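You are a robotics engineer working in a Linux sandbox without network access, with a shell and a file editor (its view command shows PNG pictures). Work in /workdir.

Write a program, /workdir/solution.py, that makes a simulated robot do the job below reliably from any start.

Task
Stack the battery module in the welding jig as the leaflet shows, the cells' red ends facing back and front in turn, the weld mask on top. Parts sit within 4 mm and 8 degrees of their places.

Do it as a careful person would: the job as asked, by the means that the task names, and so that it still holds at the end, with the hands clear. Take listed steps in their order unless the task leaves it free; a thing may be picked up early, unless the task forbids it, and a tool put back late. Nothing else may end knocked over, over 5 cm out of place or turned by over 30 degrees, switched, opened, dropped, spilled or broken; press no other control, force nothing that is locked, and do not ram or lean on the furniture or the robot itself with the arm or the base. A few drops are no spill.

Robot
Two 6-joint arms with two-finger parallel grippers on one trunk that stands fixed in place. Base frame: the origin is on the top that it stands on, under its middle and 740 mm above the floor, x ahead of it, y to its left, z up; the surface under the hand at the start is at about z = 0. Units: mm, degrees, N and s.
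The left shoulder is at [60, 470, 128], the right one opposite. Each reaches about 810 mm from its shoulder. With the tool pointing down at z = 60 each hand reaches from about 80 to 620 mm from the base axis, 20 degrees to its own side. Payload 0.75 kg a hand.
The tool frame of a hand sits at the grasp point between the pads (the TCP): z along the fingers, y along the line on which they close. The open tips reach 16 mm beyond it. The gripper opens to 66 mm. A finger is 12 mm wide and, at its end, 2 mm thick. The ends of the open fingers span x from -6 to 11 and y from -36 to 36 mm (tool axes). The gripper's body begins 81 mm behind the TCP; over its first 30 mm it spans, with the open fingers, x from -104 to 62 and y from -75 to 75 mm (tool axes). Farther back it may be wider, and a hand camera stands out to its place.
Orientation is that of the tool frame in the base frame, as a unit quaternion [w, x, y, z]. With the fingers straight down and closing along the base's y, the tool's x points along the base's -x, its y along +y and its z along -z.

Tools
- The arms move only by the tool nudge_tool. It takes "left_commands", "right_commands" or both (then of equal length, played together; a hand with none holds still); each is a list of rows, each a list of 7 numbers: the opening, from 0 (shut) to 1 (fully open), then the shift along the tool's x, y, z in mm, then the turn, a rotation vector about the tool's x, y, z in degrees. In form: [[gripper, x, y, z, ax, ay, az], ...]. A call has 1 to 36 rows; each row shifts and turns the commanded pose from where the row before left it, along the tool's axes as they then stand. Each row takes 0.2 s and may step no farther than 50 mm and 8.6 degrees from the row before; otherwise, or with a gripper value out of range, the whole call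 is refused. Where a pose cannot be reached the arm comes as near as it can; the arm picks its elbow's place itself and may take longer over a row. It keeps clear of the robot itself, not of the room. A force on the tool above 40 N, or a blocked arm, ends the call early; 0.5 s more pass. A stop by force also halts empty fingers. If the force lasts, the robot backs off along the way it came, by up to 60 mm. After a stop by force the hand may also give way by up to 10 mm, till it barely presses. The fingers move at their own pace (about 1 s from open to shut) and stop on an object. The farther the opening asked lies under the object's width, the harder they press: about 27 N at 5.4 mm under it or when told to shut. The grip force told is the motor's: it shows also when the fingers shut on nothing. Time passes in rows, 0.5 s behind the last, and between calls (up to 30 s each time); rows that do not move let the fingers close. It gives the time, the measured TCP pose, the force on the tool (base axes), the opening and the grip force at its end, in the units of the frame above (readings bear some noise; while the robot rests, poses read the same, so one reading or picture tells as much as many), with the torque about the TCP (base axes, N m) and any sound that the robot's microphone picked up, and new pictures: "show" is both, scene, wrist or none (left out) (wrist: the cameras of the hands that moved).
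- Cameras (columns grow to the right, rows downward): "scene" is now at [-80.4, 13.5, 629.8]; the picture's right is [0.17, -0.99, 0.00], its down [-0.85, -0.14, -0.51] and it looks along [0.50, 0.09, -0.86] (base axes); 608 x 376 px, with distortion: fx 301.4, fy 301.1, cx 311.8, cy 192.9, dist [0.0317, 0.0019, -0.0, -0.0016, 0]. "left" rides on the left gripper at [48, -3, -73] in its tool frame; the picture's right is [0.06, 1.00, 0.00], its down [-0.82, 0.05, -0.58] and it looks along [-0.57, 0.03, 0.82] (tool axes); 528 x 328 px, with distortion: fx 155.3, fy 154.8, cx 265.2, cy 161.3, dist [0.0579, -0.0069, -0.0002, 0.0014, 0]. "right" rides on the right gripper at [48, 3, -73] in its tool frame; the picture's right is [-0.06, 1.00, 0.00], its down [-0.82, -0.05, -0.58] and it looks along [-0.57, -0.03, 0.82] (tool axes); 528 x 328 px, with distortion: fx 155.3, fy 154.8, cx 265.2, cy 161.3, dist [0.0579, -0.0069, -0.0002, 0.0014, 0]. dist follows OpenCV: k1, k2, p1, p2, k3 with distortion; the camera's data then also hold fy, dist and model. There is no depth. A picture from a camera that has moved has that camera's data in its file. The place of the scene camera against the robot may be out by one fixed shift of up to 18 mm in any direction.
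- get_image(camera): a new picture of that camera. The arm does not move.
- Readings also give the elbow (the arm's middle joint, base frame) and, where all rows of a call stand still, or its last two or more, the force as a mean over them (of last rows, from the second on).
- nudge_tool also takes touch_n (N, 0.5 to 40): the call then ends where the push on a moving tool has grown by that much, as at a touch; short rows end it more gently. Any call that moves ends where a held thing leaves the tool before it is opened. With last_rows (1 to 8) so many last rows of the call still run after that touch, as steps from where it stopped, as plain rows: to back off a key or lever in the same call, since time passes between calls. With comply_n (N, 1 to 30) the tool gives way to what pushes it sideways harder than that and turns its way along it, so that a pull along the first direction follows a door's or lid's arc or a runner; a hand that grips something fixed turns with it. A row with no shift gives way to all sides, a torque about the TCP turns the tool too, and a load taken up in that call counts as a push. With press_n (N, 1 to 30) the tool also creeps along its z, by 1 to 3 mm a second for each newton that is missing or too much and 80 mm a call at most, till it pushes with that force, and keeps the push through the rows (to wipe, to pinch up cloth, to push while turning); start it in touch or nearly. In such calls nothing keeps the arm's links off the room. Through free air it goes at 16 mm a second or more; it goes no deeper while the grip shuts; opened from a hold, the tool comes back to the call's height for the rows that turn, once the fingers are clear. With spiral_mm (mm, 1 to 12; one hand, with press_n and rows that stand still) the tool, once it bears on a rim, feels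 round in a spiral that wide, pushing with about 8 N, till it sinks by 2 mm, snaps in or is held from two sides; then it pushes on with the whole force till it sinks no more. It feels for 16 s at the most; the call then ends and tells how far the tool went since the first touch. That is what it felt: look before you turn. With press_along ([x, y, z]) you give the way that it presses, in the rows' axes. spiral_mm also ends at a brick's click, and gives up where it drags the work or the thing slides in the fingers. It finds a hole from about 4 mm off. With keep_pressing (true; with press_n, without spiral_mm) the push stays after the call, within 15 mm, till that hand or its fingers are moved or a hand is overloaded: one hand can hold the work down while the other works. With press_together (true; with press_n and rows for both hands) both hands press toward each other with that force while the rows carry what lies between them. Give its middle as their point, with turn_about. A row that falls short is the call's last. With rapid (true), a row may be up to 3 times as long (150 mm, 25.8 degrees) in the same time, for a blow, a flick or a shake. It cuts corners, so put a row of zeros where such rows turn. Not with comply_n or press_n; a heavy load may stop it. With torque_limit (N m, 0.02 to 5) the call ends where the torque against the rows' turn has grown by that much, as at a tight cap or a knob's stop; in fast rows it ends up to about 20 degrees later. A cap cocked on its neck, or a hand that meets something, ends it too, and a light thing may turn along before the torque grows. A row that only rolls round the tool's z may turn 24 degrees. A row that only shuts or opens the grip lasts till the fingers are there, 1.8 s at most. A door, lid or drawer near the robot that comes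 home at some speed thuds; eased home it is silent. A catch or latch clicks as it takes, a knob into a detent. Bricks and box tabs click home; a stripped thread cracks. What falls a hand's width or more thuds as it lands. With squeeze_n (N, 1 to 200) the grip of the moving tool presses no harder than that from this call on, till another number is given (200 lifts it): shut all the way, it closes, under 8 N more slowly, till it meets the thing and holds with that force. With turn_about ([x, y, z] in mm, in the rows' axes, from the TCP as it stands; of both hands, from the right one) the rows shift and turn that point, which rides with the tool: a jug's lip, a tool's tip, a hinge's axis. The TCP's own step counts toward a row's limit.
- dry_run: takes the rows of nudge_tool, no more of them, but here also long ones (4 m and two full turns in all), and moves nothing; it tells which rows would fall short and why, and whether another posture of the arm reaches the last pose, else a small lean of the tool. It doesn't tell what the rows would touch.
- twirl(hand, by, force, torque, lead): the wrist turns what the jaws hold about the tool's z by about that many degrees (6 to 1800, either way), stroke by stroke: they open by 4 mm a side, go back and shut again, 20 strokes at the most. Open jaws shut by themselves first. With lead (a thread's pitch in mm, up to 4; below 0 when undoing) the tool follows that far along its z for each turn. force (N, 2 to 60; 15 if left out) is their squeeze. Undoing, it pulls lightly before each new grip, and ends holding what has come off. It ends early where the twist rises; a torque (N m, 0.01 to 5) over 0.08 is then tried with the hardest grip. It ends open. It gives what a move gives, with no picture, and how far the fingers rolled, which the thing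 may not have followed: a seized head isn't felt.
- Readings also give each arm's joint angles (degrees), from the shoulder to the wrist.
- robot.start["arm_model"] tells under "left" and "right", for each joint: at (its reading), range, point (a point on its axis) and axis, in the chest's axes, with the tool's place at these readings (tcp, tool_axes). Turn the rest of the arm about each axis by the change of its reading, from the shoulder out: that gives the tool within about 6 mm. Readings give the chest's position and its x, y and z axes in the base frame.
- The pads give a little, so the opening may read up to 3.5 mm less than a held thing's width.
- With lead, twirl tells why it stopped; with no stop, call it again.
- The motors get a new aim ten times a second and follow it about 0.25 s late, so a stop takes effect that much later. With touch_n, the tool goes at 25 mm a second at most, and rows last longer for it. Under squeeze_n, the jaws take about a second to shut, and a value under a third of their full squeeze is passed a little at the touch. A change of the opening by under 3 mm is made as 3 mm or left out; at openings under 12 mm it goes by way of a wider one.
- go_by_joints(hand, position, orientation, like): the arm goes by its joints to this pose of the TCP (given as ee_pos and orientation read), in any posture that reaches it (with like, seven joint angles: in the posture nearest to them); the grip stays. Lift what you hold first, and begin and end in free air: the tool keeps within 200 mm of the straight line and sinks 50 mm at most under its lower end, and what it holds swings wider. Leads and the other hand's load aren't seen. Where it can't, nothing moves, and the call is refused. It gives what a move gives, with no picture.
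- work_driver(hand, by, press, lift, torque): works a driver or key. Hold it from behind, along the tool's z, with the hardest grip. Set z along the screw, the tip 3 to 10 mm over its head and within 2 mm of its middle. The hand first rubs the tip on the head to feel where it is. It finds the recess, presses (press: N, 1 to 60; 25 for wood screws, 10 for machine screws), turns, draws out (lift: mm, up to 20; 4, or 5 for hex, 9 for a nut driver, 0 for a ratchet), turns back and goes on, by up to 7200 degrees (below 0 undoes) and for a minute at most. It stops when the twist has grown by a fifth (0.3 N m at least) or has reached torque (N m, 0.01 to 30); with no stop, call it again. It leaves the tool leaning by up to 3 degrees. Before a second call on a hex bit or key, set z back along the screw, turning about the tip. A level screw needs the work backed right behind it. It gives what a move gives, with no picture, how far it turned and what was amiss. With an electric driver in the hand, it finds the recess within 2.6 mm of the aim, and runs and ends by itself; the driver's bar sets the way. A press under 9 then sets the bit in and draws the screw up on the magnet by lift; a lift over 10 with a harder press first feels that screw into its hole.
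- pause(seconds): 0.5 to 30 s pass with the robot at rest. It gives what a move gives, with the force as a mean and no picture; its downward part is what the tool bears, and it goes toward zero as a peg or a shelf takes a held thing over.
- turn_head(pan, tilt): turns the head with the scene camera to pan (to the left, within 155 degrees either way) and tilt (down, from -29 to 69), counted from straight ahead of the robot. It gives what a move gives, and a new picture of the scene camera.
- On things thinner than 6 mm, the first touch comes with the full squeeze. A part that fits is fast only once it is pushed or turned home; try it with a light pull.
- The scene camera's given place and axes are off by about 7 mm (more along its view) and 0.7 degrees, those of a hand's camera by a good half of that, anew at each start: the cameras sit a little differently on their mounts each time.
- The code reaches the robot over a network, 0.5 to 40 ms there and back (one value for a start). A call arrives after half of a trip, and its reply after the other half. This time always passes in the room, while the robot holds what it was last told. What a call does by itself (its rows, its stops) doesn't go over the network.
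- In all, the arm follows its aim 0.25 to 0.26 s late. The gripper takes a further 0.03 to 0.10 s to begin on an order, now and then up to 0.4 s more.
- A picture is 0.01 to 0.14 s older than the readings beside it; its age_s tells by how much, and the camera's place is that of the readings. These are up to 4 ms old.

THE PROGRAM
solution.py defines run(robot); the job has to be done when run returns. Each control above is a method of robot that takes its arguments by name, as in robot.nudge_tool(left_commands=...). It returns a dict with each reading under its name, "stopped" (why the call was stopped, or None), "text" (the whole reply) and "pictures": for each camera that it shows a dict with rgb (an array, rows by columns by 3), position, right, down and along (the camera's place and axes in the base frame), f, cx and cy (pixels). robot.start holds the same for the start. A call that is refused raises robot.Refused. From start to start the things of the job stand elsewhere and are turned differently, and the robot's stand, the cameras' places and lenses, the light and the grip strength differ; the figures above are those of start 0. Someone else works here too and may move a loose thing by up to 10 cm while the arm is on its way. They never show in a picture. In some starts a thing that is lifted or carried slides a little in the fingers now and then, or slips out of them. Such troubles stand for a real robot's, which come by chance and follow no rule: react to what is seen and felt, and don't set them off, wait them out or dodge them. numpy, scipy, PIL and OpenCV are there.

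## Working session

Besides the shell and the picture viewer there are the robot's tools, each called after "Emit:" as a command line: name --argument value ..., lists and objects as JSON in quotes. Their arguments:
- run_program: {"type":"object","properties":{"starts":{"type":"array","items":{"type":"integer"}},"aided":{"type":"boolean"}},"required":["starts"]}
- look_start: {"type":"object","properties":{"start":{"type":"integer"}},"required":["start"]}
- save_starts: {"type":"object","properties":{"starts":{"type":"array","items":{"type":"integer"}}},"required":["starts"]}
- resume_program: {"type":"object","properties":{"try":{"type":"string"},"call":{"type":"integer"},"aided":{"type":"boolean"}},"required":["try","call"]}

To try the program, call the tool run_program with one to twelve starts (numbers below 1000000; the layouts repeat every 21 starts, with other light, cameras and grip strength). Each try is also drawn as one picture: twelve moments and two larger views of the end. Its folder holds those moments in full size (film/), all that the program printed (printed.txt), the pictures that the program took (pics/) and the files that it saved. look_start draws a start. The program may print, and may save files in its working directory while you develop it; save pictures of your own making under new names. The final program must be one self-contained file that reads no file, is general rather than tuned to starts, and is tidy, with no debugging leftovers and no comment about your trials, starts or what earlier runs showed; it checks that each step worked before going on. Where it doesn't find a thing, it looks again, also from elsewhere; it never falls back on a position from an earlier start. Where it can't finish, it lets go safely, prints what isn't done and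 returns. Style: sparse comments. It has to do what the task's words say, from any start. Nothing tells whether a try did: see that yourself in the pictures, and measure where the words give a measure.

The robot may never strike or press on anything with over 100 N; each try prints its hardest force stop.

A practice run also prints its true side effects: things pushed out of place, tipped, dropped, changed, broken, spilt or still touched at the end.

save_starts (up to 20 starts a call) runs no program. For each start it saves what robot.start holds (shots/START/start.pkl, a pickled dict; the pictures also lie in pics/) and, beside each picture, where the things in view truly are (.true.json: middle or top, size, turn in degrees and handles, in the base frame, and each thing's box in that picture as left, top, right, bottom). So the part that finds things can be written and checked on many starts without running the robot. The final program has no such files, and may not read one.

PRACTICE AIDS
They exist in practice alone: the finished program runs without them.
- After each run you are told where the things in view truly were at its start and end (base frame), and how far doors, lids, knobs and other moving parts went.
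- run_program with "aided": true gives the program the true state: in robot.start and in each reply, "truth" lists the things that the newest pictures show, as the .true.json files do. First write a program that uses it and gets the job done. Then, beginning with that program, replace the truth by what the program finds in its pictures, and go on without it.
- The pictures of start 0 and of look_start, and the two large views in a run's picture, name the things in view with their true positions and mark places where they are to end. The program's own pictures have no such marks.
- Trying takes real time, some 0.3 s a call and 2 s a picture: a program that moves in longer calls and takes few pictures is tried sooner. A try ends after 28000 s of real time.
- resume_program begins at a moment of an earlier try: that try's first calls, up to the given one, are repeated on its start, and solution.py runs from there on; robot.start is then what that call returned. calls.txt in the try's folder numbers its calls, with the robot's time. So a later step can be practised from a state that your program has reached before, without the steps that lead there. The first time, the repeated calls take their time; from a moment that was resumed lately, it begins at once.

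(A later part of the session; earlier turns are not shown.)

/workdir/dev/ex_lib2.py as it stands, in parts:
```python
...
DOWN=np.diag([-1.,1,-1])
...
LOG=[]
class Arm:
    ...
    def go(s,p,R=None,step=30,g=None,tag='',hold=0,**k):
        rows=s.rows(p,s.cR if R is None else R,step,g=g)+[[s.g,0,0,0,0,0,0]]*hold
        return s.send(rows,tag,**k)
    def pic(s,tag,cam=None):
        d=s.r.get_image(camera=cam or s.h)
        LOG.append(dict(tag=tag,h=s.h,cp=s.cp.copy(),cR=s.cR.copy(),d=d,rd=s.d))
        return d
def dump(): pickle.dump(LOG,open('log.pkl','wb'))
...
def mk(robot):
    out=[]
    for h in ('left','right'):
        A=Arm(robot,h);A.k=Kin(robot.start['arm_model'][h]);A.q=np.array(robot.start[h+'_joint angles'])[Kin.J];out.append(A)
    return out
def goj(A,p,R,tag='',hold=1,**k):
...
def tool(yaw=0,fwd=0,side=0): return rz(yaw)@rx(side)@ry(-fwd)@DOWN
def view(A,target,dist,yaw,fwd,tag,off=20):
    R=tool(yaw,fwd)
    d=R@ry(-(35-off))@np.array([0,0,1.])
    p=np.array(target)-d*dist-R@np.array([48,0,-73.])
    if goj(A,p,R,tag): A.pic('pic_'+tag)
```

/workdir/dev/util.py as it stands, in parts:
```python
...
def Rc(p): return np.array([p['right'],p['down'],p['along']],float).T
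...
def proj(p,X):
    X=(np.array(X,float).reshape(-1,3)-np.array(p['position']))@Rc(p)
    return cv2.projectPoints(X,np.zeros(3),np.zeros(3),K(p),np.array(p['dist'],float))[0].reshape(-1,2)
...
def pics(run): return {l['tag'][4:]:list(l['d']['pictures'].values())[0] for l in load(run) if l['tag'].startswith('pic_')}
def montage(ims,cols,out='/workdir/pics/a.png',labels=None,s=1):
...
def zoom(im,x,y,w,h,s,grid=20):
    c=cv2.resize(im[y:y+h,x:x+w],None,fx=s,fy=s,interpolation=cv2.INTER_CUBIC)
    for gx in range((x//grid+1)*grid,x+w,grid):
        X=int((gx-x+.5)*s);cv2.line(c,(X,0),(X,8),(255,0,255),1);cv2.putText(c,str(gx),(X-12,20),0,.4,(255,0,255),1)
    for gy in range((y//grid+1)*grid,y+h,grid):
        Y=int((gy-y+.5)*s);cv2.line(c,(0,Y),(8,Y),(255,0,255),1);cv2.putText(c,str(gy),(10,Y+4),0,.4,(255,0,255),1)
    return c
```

View /workdir/pics/a.png

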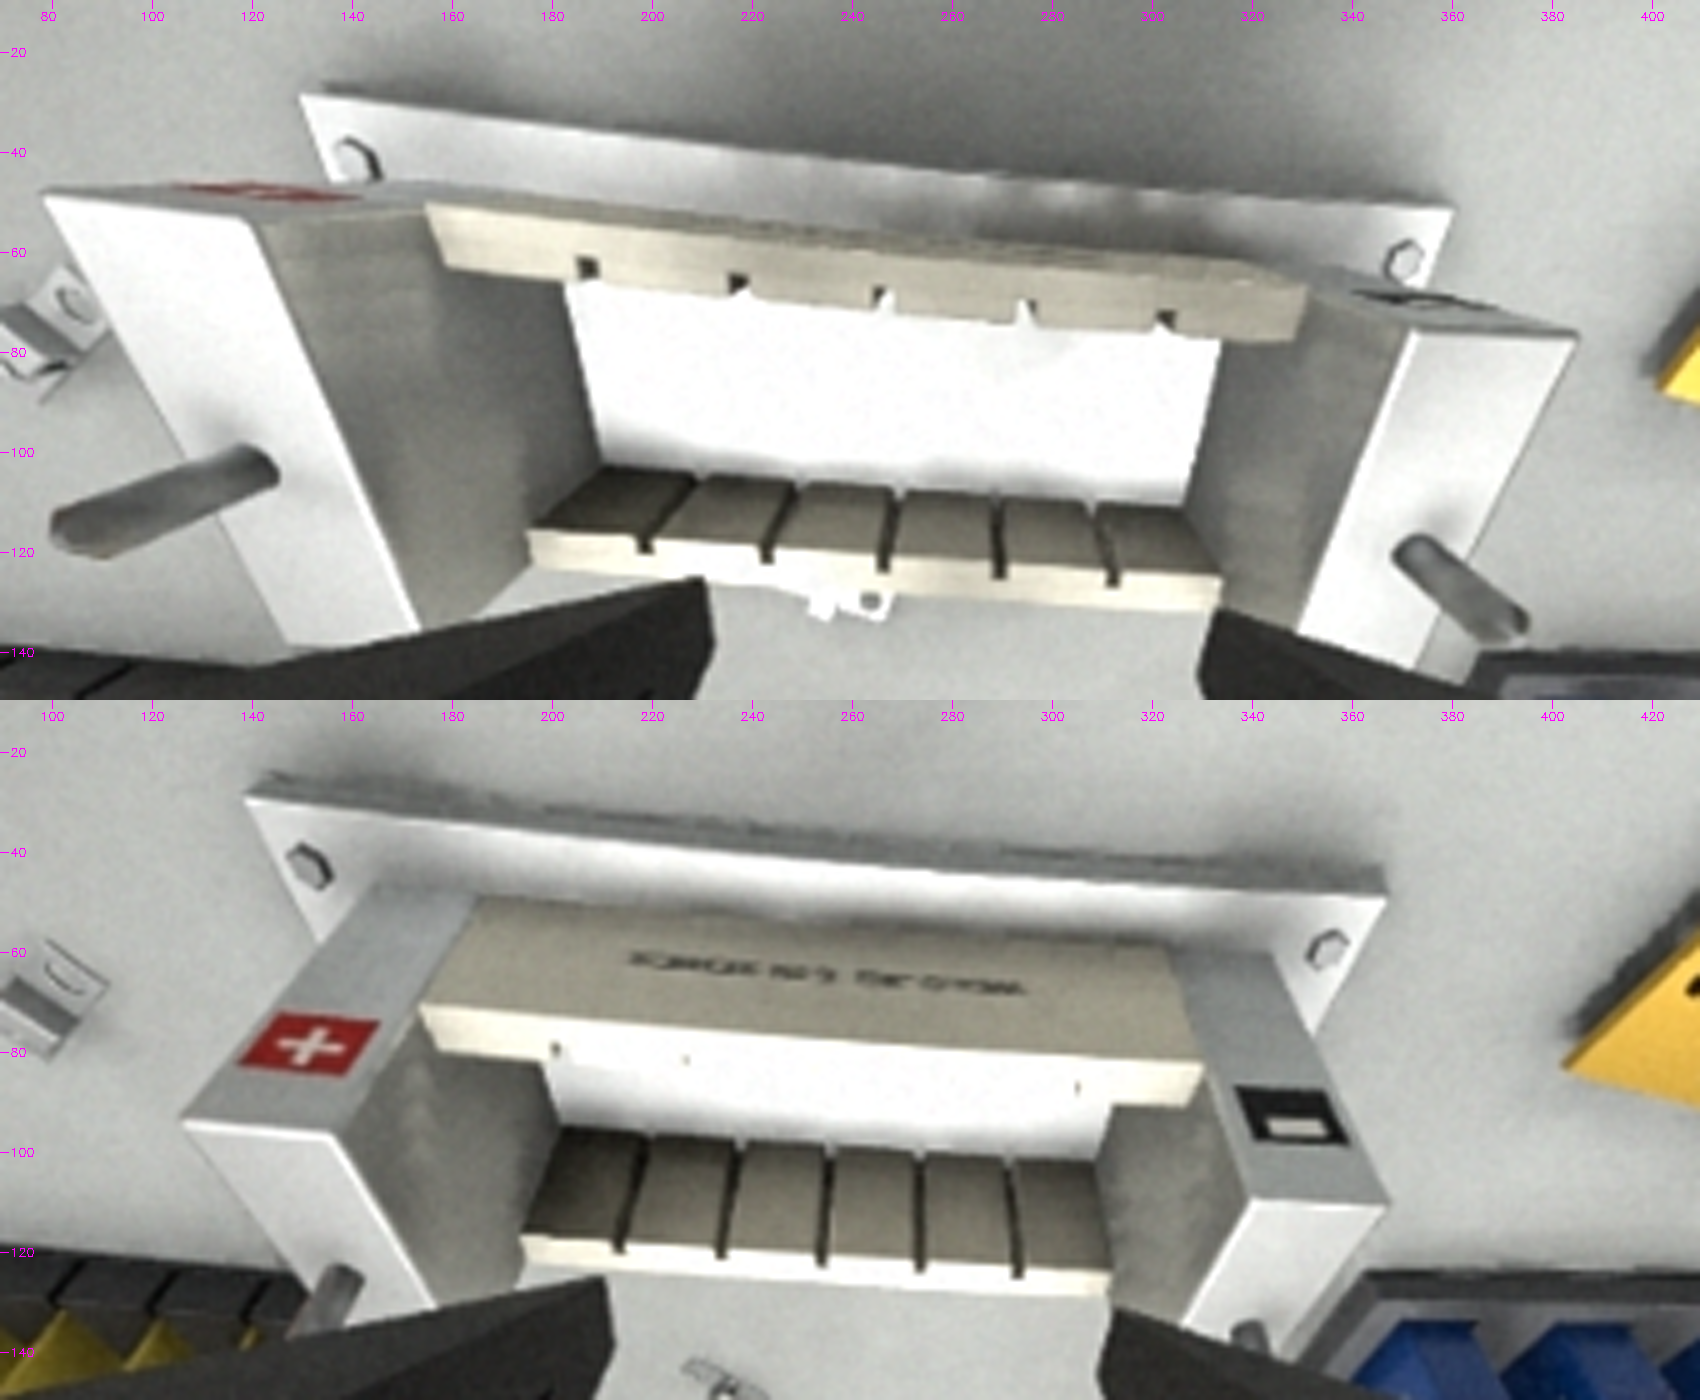

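View /workdir/pics/b.png

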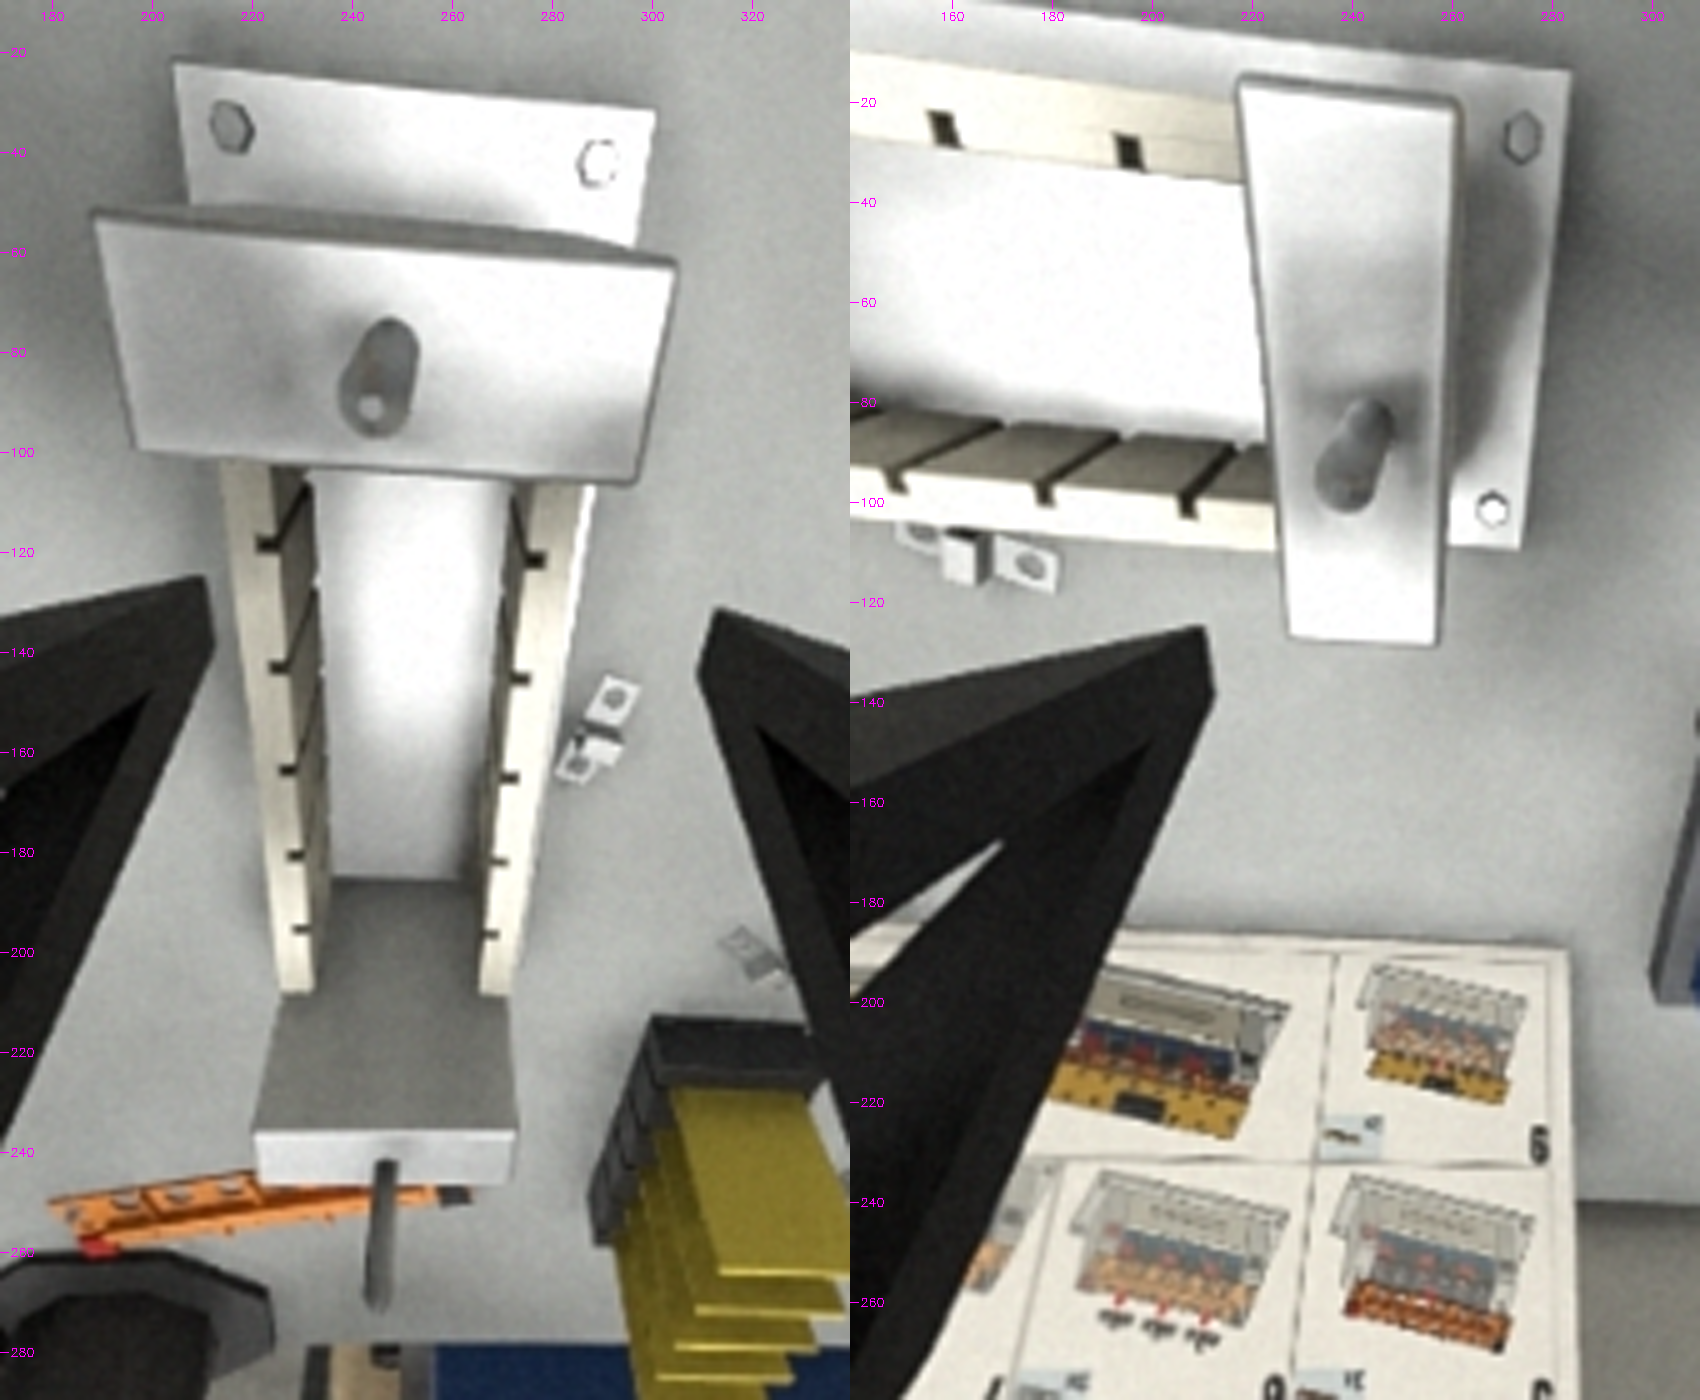

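```bash
cd /workdir; cat > dev/ba0.py <<'EOF'
from util import *
from scipy.optimize import least_squares
from scipy.spatial.transform import Rotation as Rot
np.set_printoptions(precision=2,suppress=True)
P=pics('005_start0')
g0=dict(BL=152,BW=52,BH=8,PI=98,PO=128,PW=40,PH=128,WI=29,WH=60,SP=32.5,SD=34,PY=114,NH=165)
obs={'jig0':(70,10,0,"""-BW,-BL,BH 300 94;-BW,BL,BH 1453 208;-PW,-PO,PH 44 197;-PW,-PI,PH 247 219;-PW,PI,PH 1413 331;-PW,PO,PH 1579 336;-PW,-PI,WH 424 203;-WI,-PI,WH 443 266;-PW,PI,WH 1305 287;-WI,PI,WH 1296 340;WI,-PI,WH 528 530;PW,-PI,WH 533 565;WI,PI,WH 1221 576;PW,PI,WH 1219 611;WI,-PI,BH 600 465;WI,PI,BH 1189 506;SD,-2*SP,WH 646 554;SD,-SP,WH 768 563;SD,0,WH 883 572;SD,SP,WH 1000 579;SD,2*SP,WH 1113 587;-SD,-2*SP,WH 587 257;-SD,-SP,WH 737 273;-SD,0,WH 879 286;-SD,SP,WH 1029 299;-SD,2*SP,WH 1165 311;0,-PY,NH 62 533;0,PY,NH 1513 630"""),
'jig1':(90,10,700,"""-BW,-BL,BH 244 796;-BW,BL,BH 1387 897;-BW,BL,0 1382 866;-PW,-PO,PH 183 1120;-PW,-PI,PH 333 1131;-PW,PI,PH 1254 1198;-PW,PO,PH 1391 1204;-PW,-PI,WH 418 1003;-PW,PI,WH 1204 1064;-WI,-PI,WH 436 1052;-WI,PI,WH 1188 1105;WI,-PI,WH 521 1235;WI,PI,WH 1110 1272;WI,-PI,BH 560 1126;WI,PI,BH 1094 1162;-PW,-PI,BH 476 897;-PW,PI,BH 1166 948"""),
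'jig5':(170,10,0,"""-BW,BL,BH 173 62;BW,BL,BH 656 111;-PW,PO,PH 95 217;PW,PO,PH 678 268;-PW,PI,PH 135 450;PW,PI,PH 637 484;-PW,-PI,PH 253 1130;PW,-PI,PH 517 1129;-PW,-PO,PH 258 1185;PW,-PO,PH 511 1184;-PW,-PI,WH 281 993;-WI,-PI,WH 313 992;WI,-PI,WH 480 994;PW,-PI,WH 511 996;0,PY,NH 372 408;0,-PY,NH 377 1310;-SD,2*SP,WH 255 544;-SD,SP,WH 268 667;-SD,0,WH 279 770;-SD,-SP,WH 286 855;-SD,-2*SP,WH 291 929;SD,2*SP,WH 546 560;SD,SP,WH 530 678;SD,0,WH 519 777;SD,-SP,WH 509 862;SD,-2*SP,WH 499 934""")}
def res(x,show=False):
    g=dict(zip(g0,x));r=[(g['BL']-152.5)*5];n=len(g0)
    for i,(k,(x0,y0,dy,s)) in enumerate(obs.items()):
        d=x[n+6*i:n+6*i+6];p=dict(P[k]);R=Rot.from_rotvec(d[3:],degrees=True).as_matrix()@Rc(p)
        p['right'],p['down'],p['along']=R.T;p['position']=np.array(p['position'])+d[:3]-[256,91,0]
        X=[];U=[]
        for o in s.split(';'):
            a,u,v=o.split();X.append(eval(a,{},g));U.append([x0+(int(u)+.5)/5-.5,y0+(int(v)-dy+.5)/5-.5])
        e=proj(p,X)-U;r+=list(e.ravel())+list(d[:3]/30)
        if show: print(k,d,e.std(),np.abs(e).max())
    return np.array(r)
s=least_squares(res,np.r_[list(g0.values()),np.zeros(18)]);res(s.x,True)
print({k:round(float(v),1) for k,v in zip(g0,s.x)})
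EOF
cd dev; python3 ba0.py
```

```text
jig0 [ 3.62 20.09 14.6  -0.54 -1.4   0.83] 0.5418328805732399 1.3135504456830205
jig1 [-2.58 19.66 13.62 -1.29 -1.49  0.26] 0.6583764641255205 1.769933315385913
jig5 [ 6.94 22.92 14.39 -0.51 -2.1   0.76] 0.3113408537348069 0.798729878315271
{'BL': 152.5, 'BW': 55.6, 'BH': 14.0, 'PI': 98.1, 'PO': 127.7, 'PW': 40.0, 'PH': 123.2, 'WI': 29.8, 'WH': 72.2, 'SP': 33.0, 'SD': 34.5, 'PY': 115.3, 'NH': 162.6}
```

```bash
cd /workdir; python3 -c "
import sys;sys.path.insert(0,'dev')
from util import *
P=pics('005_start0');k=list(P)
a=zoom(P['cell0']['rgb'],140,0,260,120,6)
b=np.hstack([zoom(P['mask1']['rgb'],110,170,190,150,4),zoom(P['term0']['rgb'],210,30,100,75,8)])
c=zoom(P['mask1']['rgb'],10,0,390,135,4)
montage([np.vstack([a,b,c])],1)
"
cat dev/ex_lib2.py > solution.py; cat >> solution.py <<'EOF'
def run(robot):
    L,R=mk(robot)
    goj(L,[300,350,300],DOWN)
    goj(R,[200,-300,200],DOWN)
    for i,(t,dist,yaw,fwd) in enumerate([([189,-308,5],170,80,0),([189,-308,5],130,80,0),([250,-319,5],125,80,0),([125,-297,5],125,80,0),([230,-315,5],140,-10,0),([189,-308,5],170,80,25),([189,-308,5],170,40,15)]):
        view(R,t,dist,yaw,fwd,f'car{i}',15)
    goj(R,[150,-200,150],tool(40))
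    for i,(t,dist,yaw,fwd) in enumerate([([86,-169,5],112,58,0),([86,-169,5],112,148,0),([86,-169,5],112,100,10)]):
        view(R,t,dist,yaw,fwd,f'link{i}',15)
    goj(R,[250,-250,220],tool(0))
    for i,(x,y,z,yaw) in enumerate([(350,-272,170,3),(393,-272,150,3),(420,-272,150,3),(393,-300,170,60),(393,-340,170,93)]):
        goj(R,[x,y,z],tool(yaw));R.pic(f'pic_rack{i}')
    goj(R,[251,-100,220],tool(0))
    for i,(x,y,z,yaw) in enumerate([(251,-60,200,0),(251,-60,200,45),(251,-60,200,90),(270,-60,150,0),(251,-40,120,0),(251,-94,170,0)]):
        goj(R,[x,y,z],tool(yaw));R.pic(f'pic_jig{i}')
    goj(R,[251,-94,230],tool(0))
    for i,g in enumerate([.75,.5,.25,0]):
        R.go(R.cp,g=g,hold=3);R.pic(f'pic_fing{i}')
    goj(R,[300,-250,260],tool(0));R.go(R.cp,g=1,hold=4)
    d=robot.turn_head(pan=-15,tilt=40);LOG.append(dict(tag='pic_scene0',d=d))
    goj(R,[300,-100,330],tool(90,0));R.pic('pic_scene1','scene')
    dump()
EOF
```

```text
(no output)
```

View /workdir/pics/a.png

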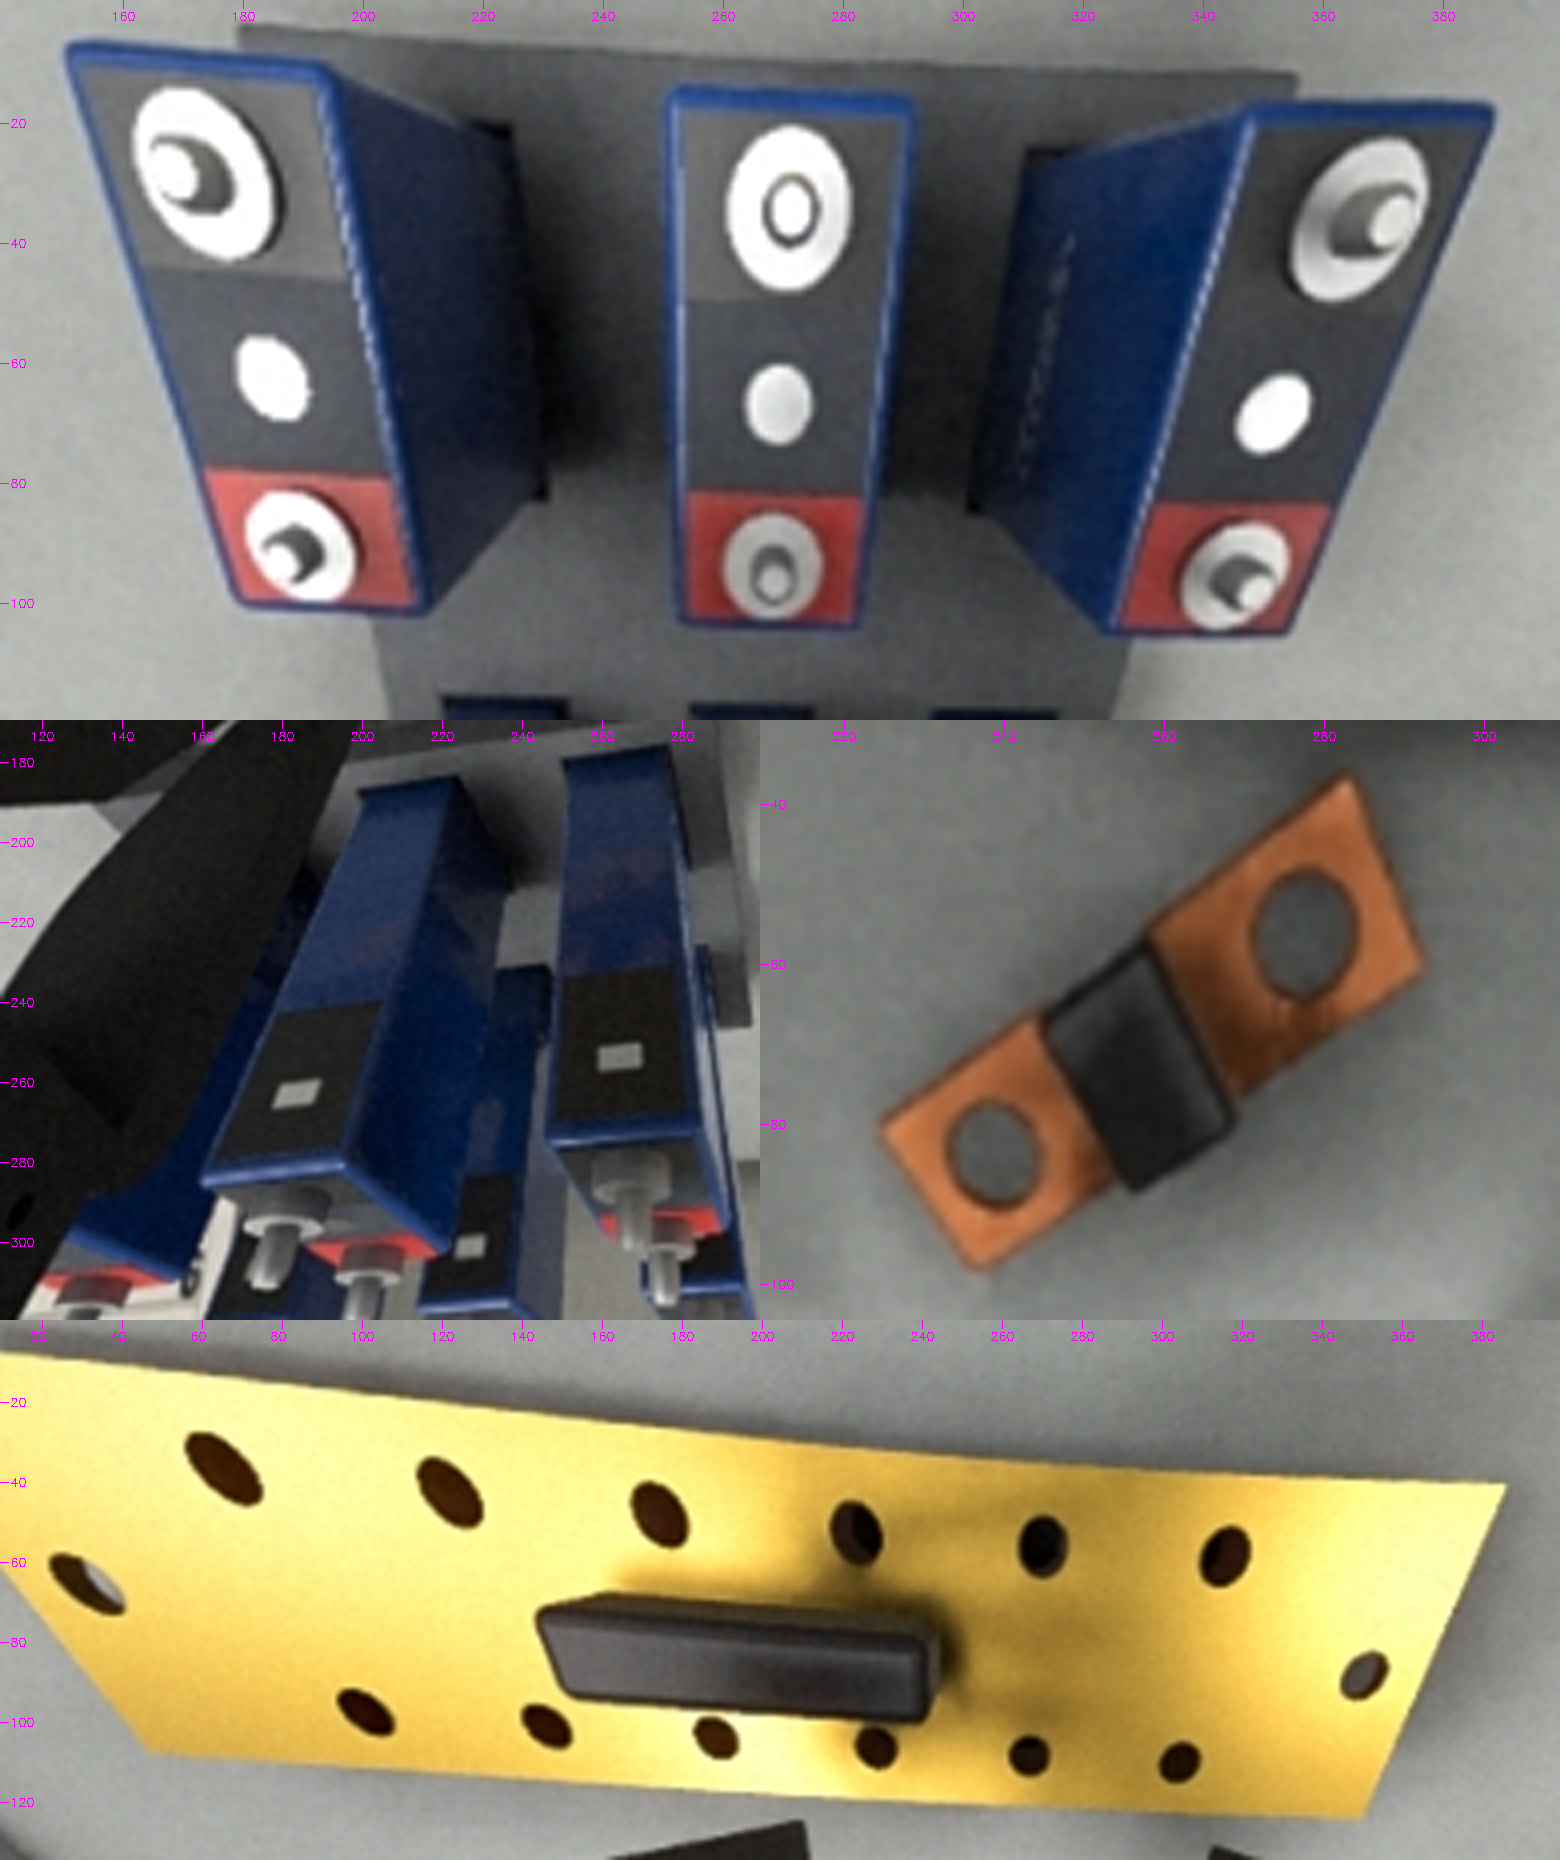

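Emit:
run_program --starts '[10]'

```text
start 10: the program ran to its end; ended at 82 s after 61 calls; force stops 0; side effects: none; picture: runs/006_start10/film.png
truly, at the start (base frame, mm): small battery cell middle [313.0, 336.0, 65.0], turned -81.0 degrees; small battery cell middle [323.0, 275.0, 65.0], turned -81.0 degrees; small battery cell middle [333.0, 214.0, 65.0], turned -81.0 degrees; small battery cell middle [415.0, 353.0, 65.0], turned -81.0 degrees; small battery cell middle [425.0, 292.0, 65.0], turned -81.0 degrees; small battery cell middle [435.0, 231.0, 65.0], turned -81.0 degrees; insulating plate middle [390.0, -200.0, 57.0], turned -87.0 degrees; insulating plate middle [392.0, -236.0, 57.0], turned -87.0 degrees; insulating plate middle [393.0, -272.0, 57.0], turned -87.0 degrees; insulating plate middle [395.0, -308.0, 57.0], turned -87.0 degrees; insulating plate middle [396.0, -343.0, 57.0], turned -87.0 degrees; link carrier middle [189.0, -308.0, 7.0], turned -10.0 degrees; cell link middle [364.0, 52.0, 8.0], turned -104.0 degrees; cell link middle [86.0, -169.0, 8.0], turned 58.0 degrees; cell link middle [426.0, 65.0, 8.0], turned -35.0 degrees; cell link middle [433.0, -464.0, 8.0], turned 40.0 degrees
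truly, at the end (base frame, mm): small battery cell middle [313.0, 336.0, 65.0], turned -81.0 degrees; small battery cell middle [323.0, 275.0, 65.0], turned -81.0 degrees; small battery cell middle [333.0, 214.0, 65.0], turned -81.0 degrees; small battery cell middle [415.0, 353.0, 65.0], turned -81.0 degrees; small battery cell middle [425.0, 292.0, 65.0], turned -81.0 degrees; small battery cell middle [435.0, 231.0, 65.0], turned -81.0 degrees; insulating plate middle [390.0, -200.0, 57.0], turned -87.0 degrees; insulating plate middle [392.0, -236.0, 57.0], turned -87.0 degrees; insulating plate middle [393.0, -272.0, 57.0], turned -87.0 degrees; insulating plate middle [395.0, -308.0, 57.0], turned -87.0 degrees; insulating plate middle [396.0, -343.0, 57.0], turned -87.0 degrees; link carrier middle [189.0, -308.0, 7.0], turned -10.0 degrees; cell link middle [364.0, 52.0, 8.0], turned -104.0 degrees; cell link middle [86.0, -169.0, 8.0], turned 58.0 degrees; cell link middle [426.0, 65.0, 8.0], turned -35.0 degrees; cell link middle [433.0, -464.0, 8.0], turned 40.0 degrees
 0.9  4.6 -0.9] w 65.9 0.0 stop None
 right t 39.8 cmd [ 250. -250.  220.] err [-3.  -1.4 -5.3] rot [-0.3  0.7  0.6] F [-1.3  0.3 -2. ] w 65.9 0.0 stop None
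 right t 41.5 cmd [ 350. -272.  170.] err [-4.7 -1.4 -1.4] rot [ 0.2  0.6 -0.1] F [-4.  -3.3 -1.9] w 65.9 0.0 stop None
 right t 42.6 cmd [ 393. -272.  150.] err [-4.6 -0.4 -1.8] rot [ 0.2  0.7 -0. ] F [-4.3 -2.4 -1.4] w 65.9 0.0 stop None
 right t 43.8 cmd [ 420. -272.  150.] err [-4.5  0.3 -1.5] rot [ 0.2  0.6 -0. ] F [-5.1 -2.2 -0.2] w 65.9 0.2 stop None
 right t 46.6 cmd [ 393. -300.  170.] err [ 0.3  2.8 -3.7] rot [ 0.3  0.8 -0.1] F [4.4 2.5 1.1] w 65.9 0.1 stop None
 right t 48.5 cmd [ 393. -340.  170.] err [-0.6  2.2 -4.4] rot [ 0.6  0.7 -0.4] F [4.8 2.1 0.1] w 65.9 0.0 stop None
 right t 53.3 cmd [ 251. -100.  220.] err [-0.3 -2.8 -0.9] rot [ 0.1 -0.1  0. ] F [-2.2 -5.1 -3.2] w 65.9 0.0 stop None
 right t 54.4 cmd [251. -60. 200.] err [-0.8 -2.4  0. ] rot [-0.1  0.   0.1] F [-2.9 -6.  -2.6] w 65.9 0.1 stop None
 right t 56.8 cmd [251. -60. 200.] err [-0.9 -1.6  0.4] rot [-0.   0.1 -0.2] F [-1.8 -0.7 -0.1] w 65.9 0.0 stop None
 right t 59.1 cmd [251. -60. 200.] err [-0.4 -0.9  0.3] rot [ 0.1 -0.1 -0.4] F [-0.9 -3.  -1.5] w 65.9 0.1 stop None
 right t 62.9 cmd [270. -60. 150.] err [-1.8  1.9  6.1] rot [ 0.3 -0.3  0.6] F [-0.2  0.7  1.5] w 65.9 0.1 stop None
 right t 64.1 cmd [251. -40. 120.] err [0.6 1.  6.4] rot [ 0.3 -0.5  0.2] F [-0.9 -0.2  2. ] w 65.9 0.0 stop None
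 right t 65.4 cmd [251. -94. 170.] err [-0.6  3.  -4.5] rot [-0.5  0.  -0. ] F [1.5 5.9 0.8] w 65.9 0.0 stop None
 right t 66.8 cmd [251. -94. 230.] err [-2.3  0.3 -9.3] rot [-1.4  0.5  0.1] F [ 0.   0.3 -2.3] w 65.9 0.0 stop None
 right t 68.3 cmd [251. -94. 230.] err [-2.2 -0.2 -8.5] rot [-1.3  0.6 -0. ] F [-0.5 -0.2 -2.4] w 50.0 0.1 stop None
 right t 69.9 cmd [251. -94. 230.] err [-1.7  0.  -7.3] rot [-1.   0.6  0. ] F [-0.3 -0.3 -2.8] w 32.9 0.0 stop None
 right t 71.4 cmd [251. -94. 230.] err [-0.8  0.8 -5.6] rot [-0.6  0.2 -0. ] F [2.8 4.2 1.1] w 17.0 0.0 stop None
 right t 73.0 cmd [251. -94. 230.] err [-0.9  0.7 -5.4] rot [-0.6  0.2 -0. ] F [1.9 4.1 0.2] w 0.0 15.9 stop None
 right t 75.2 cmd [ 300. -250.  260.] err [ 1.2  0.9 -0.6] rot [ 0.3  0.1 -0.1] F [3.4 3.7 1.9] w 0.0 16.4 stop None
 right t 77.5 cmd [ 300. -250.  260.] err [ 0.6  0.8 -0.4] rot [ 0.5  0.2 -0.1] F [1.4 1.9 0.2] w 65.9 0.1 stop None
 right t 82.4 cmd [ 300. -100.  330.] err [ 0.  -2.2  1.8] rot [-0.   0.2 -0.6] F [-4.1 -7.1 -6.6] w 65.9 0.1 stop None
```

```bash
cd /workdir; python3 -c "
import sys;sys.path.insert(0,'dev')
from util import *
P=pics('006_start10');k=list(P)
ks=['car0','car4','car5','link0','rack0','rack1','rack3','jig0','jig2','fing1','fing2','fing3']
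montage([P[a]['rgb'] for a in ks],3,labels=ks)
a=zoom(P['car0']['rgb'],110,20,310,110,5)
b=zoom(P['car5']['rgb'],110,20,310,110,5)
c=np.hstack([zoom(P['link0']['rgb'],215,50,95,70,8),zoom(P['link2']['rgb'],215,50,95,70,8),np.zeros((560,30,3),'uint8')])
montage([np.vstack([a,b,c])],1,'pics/b.png')
"
```

```text
(no output)
```

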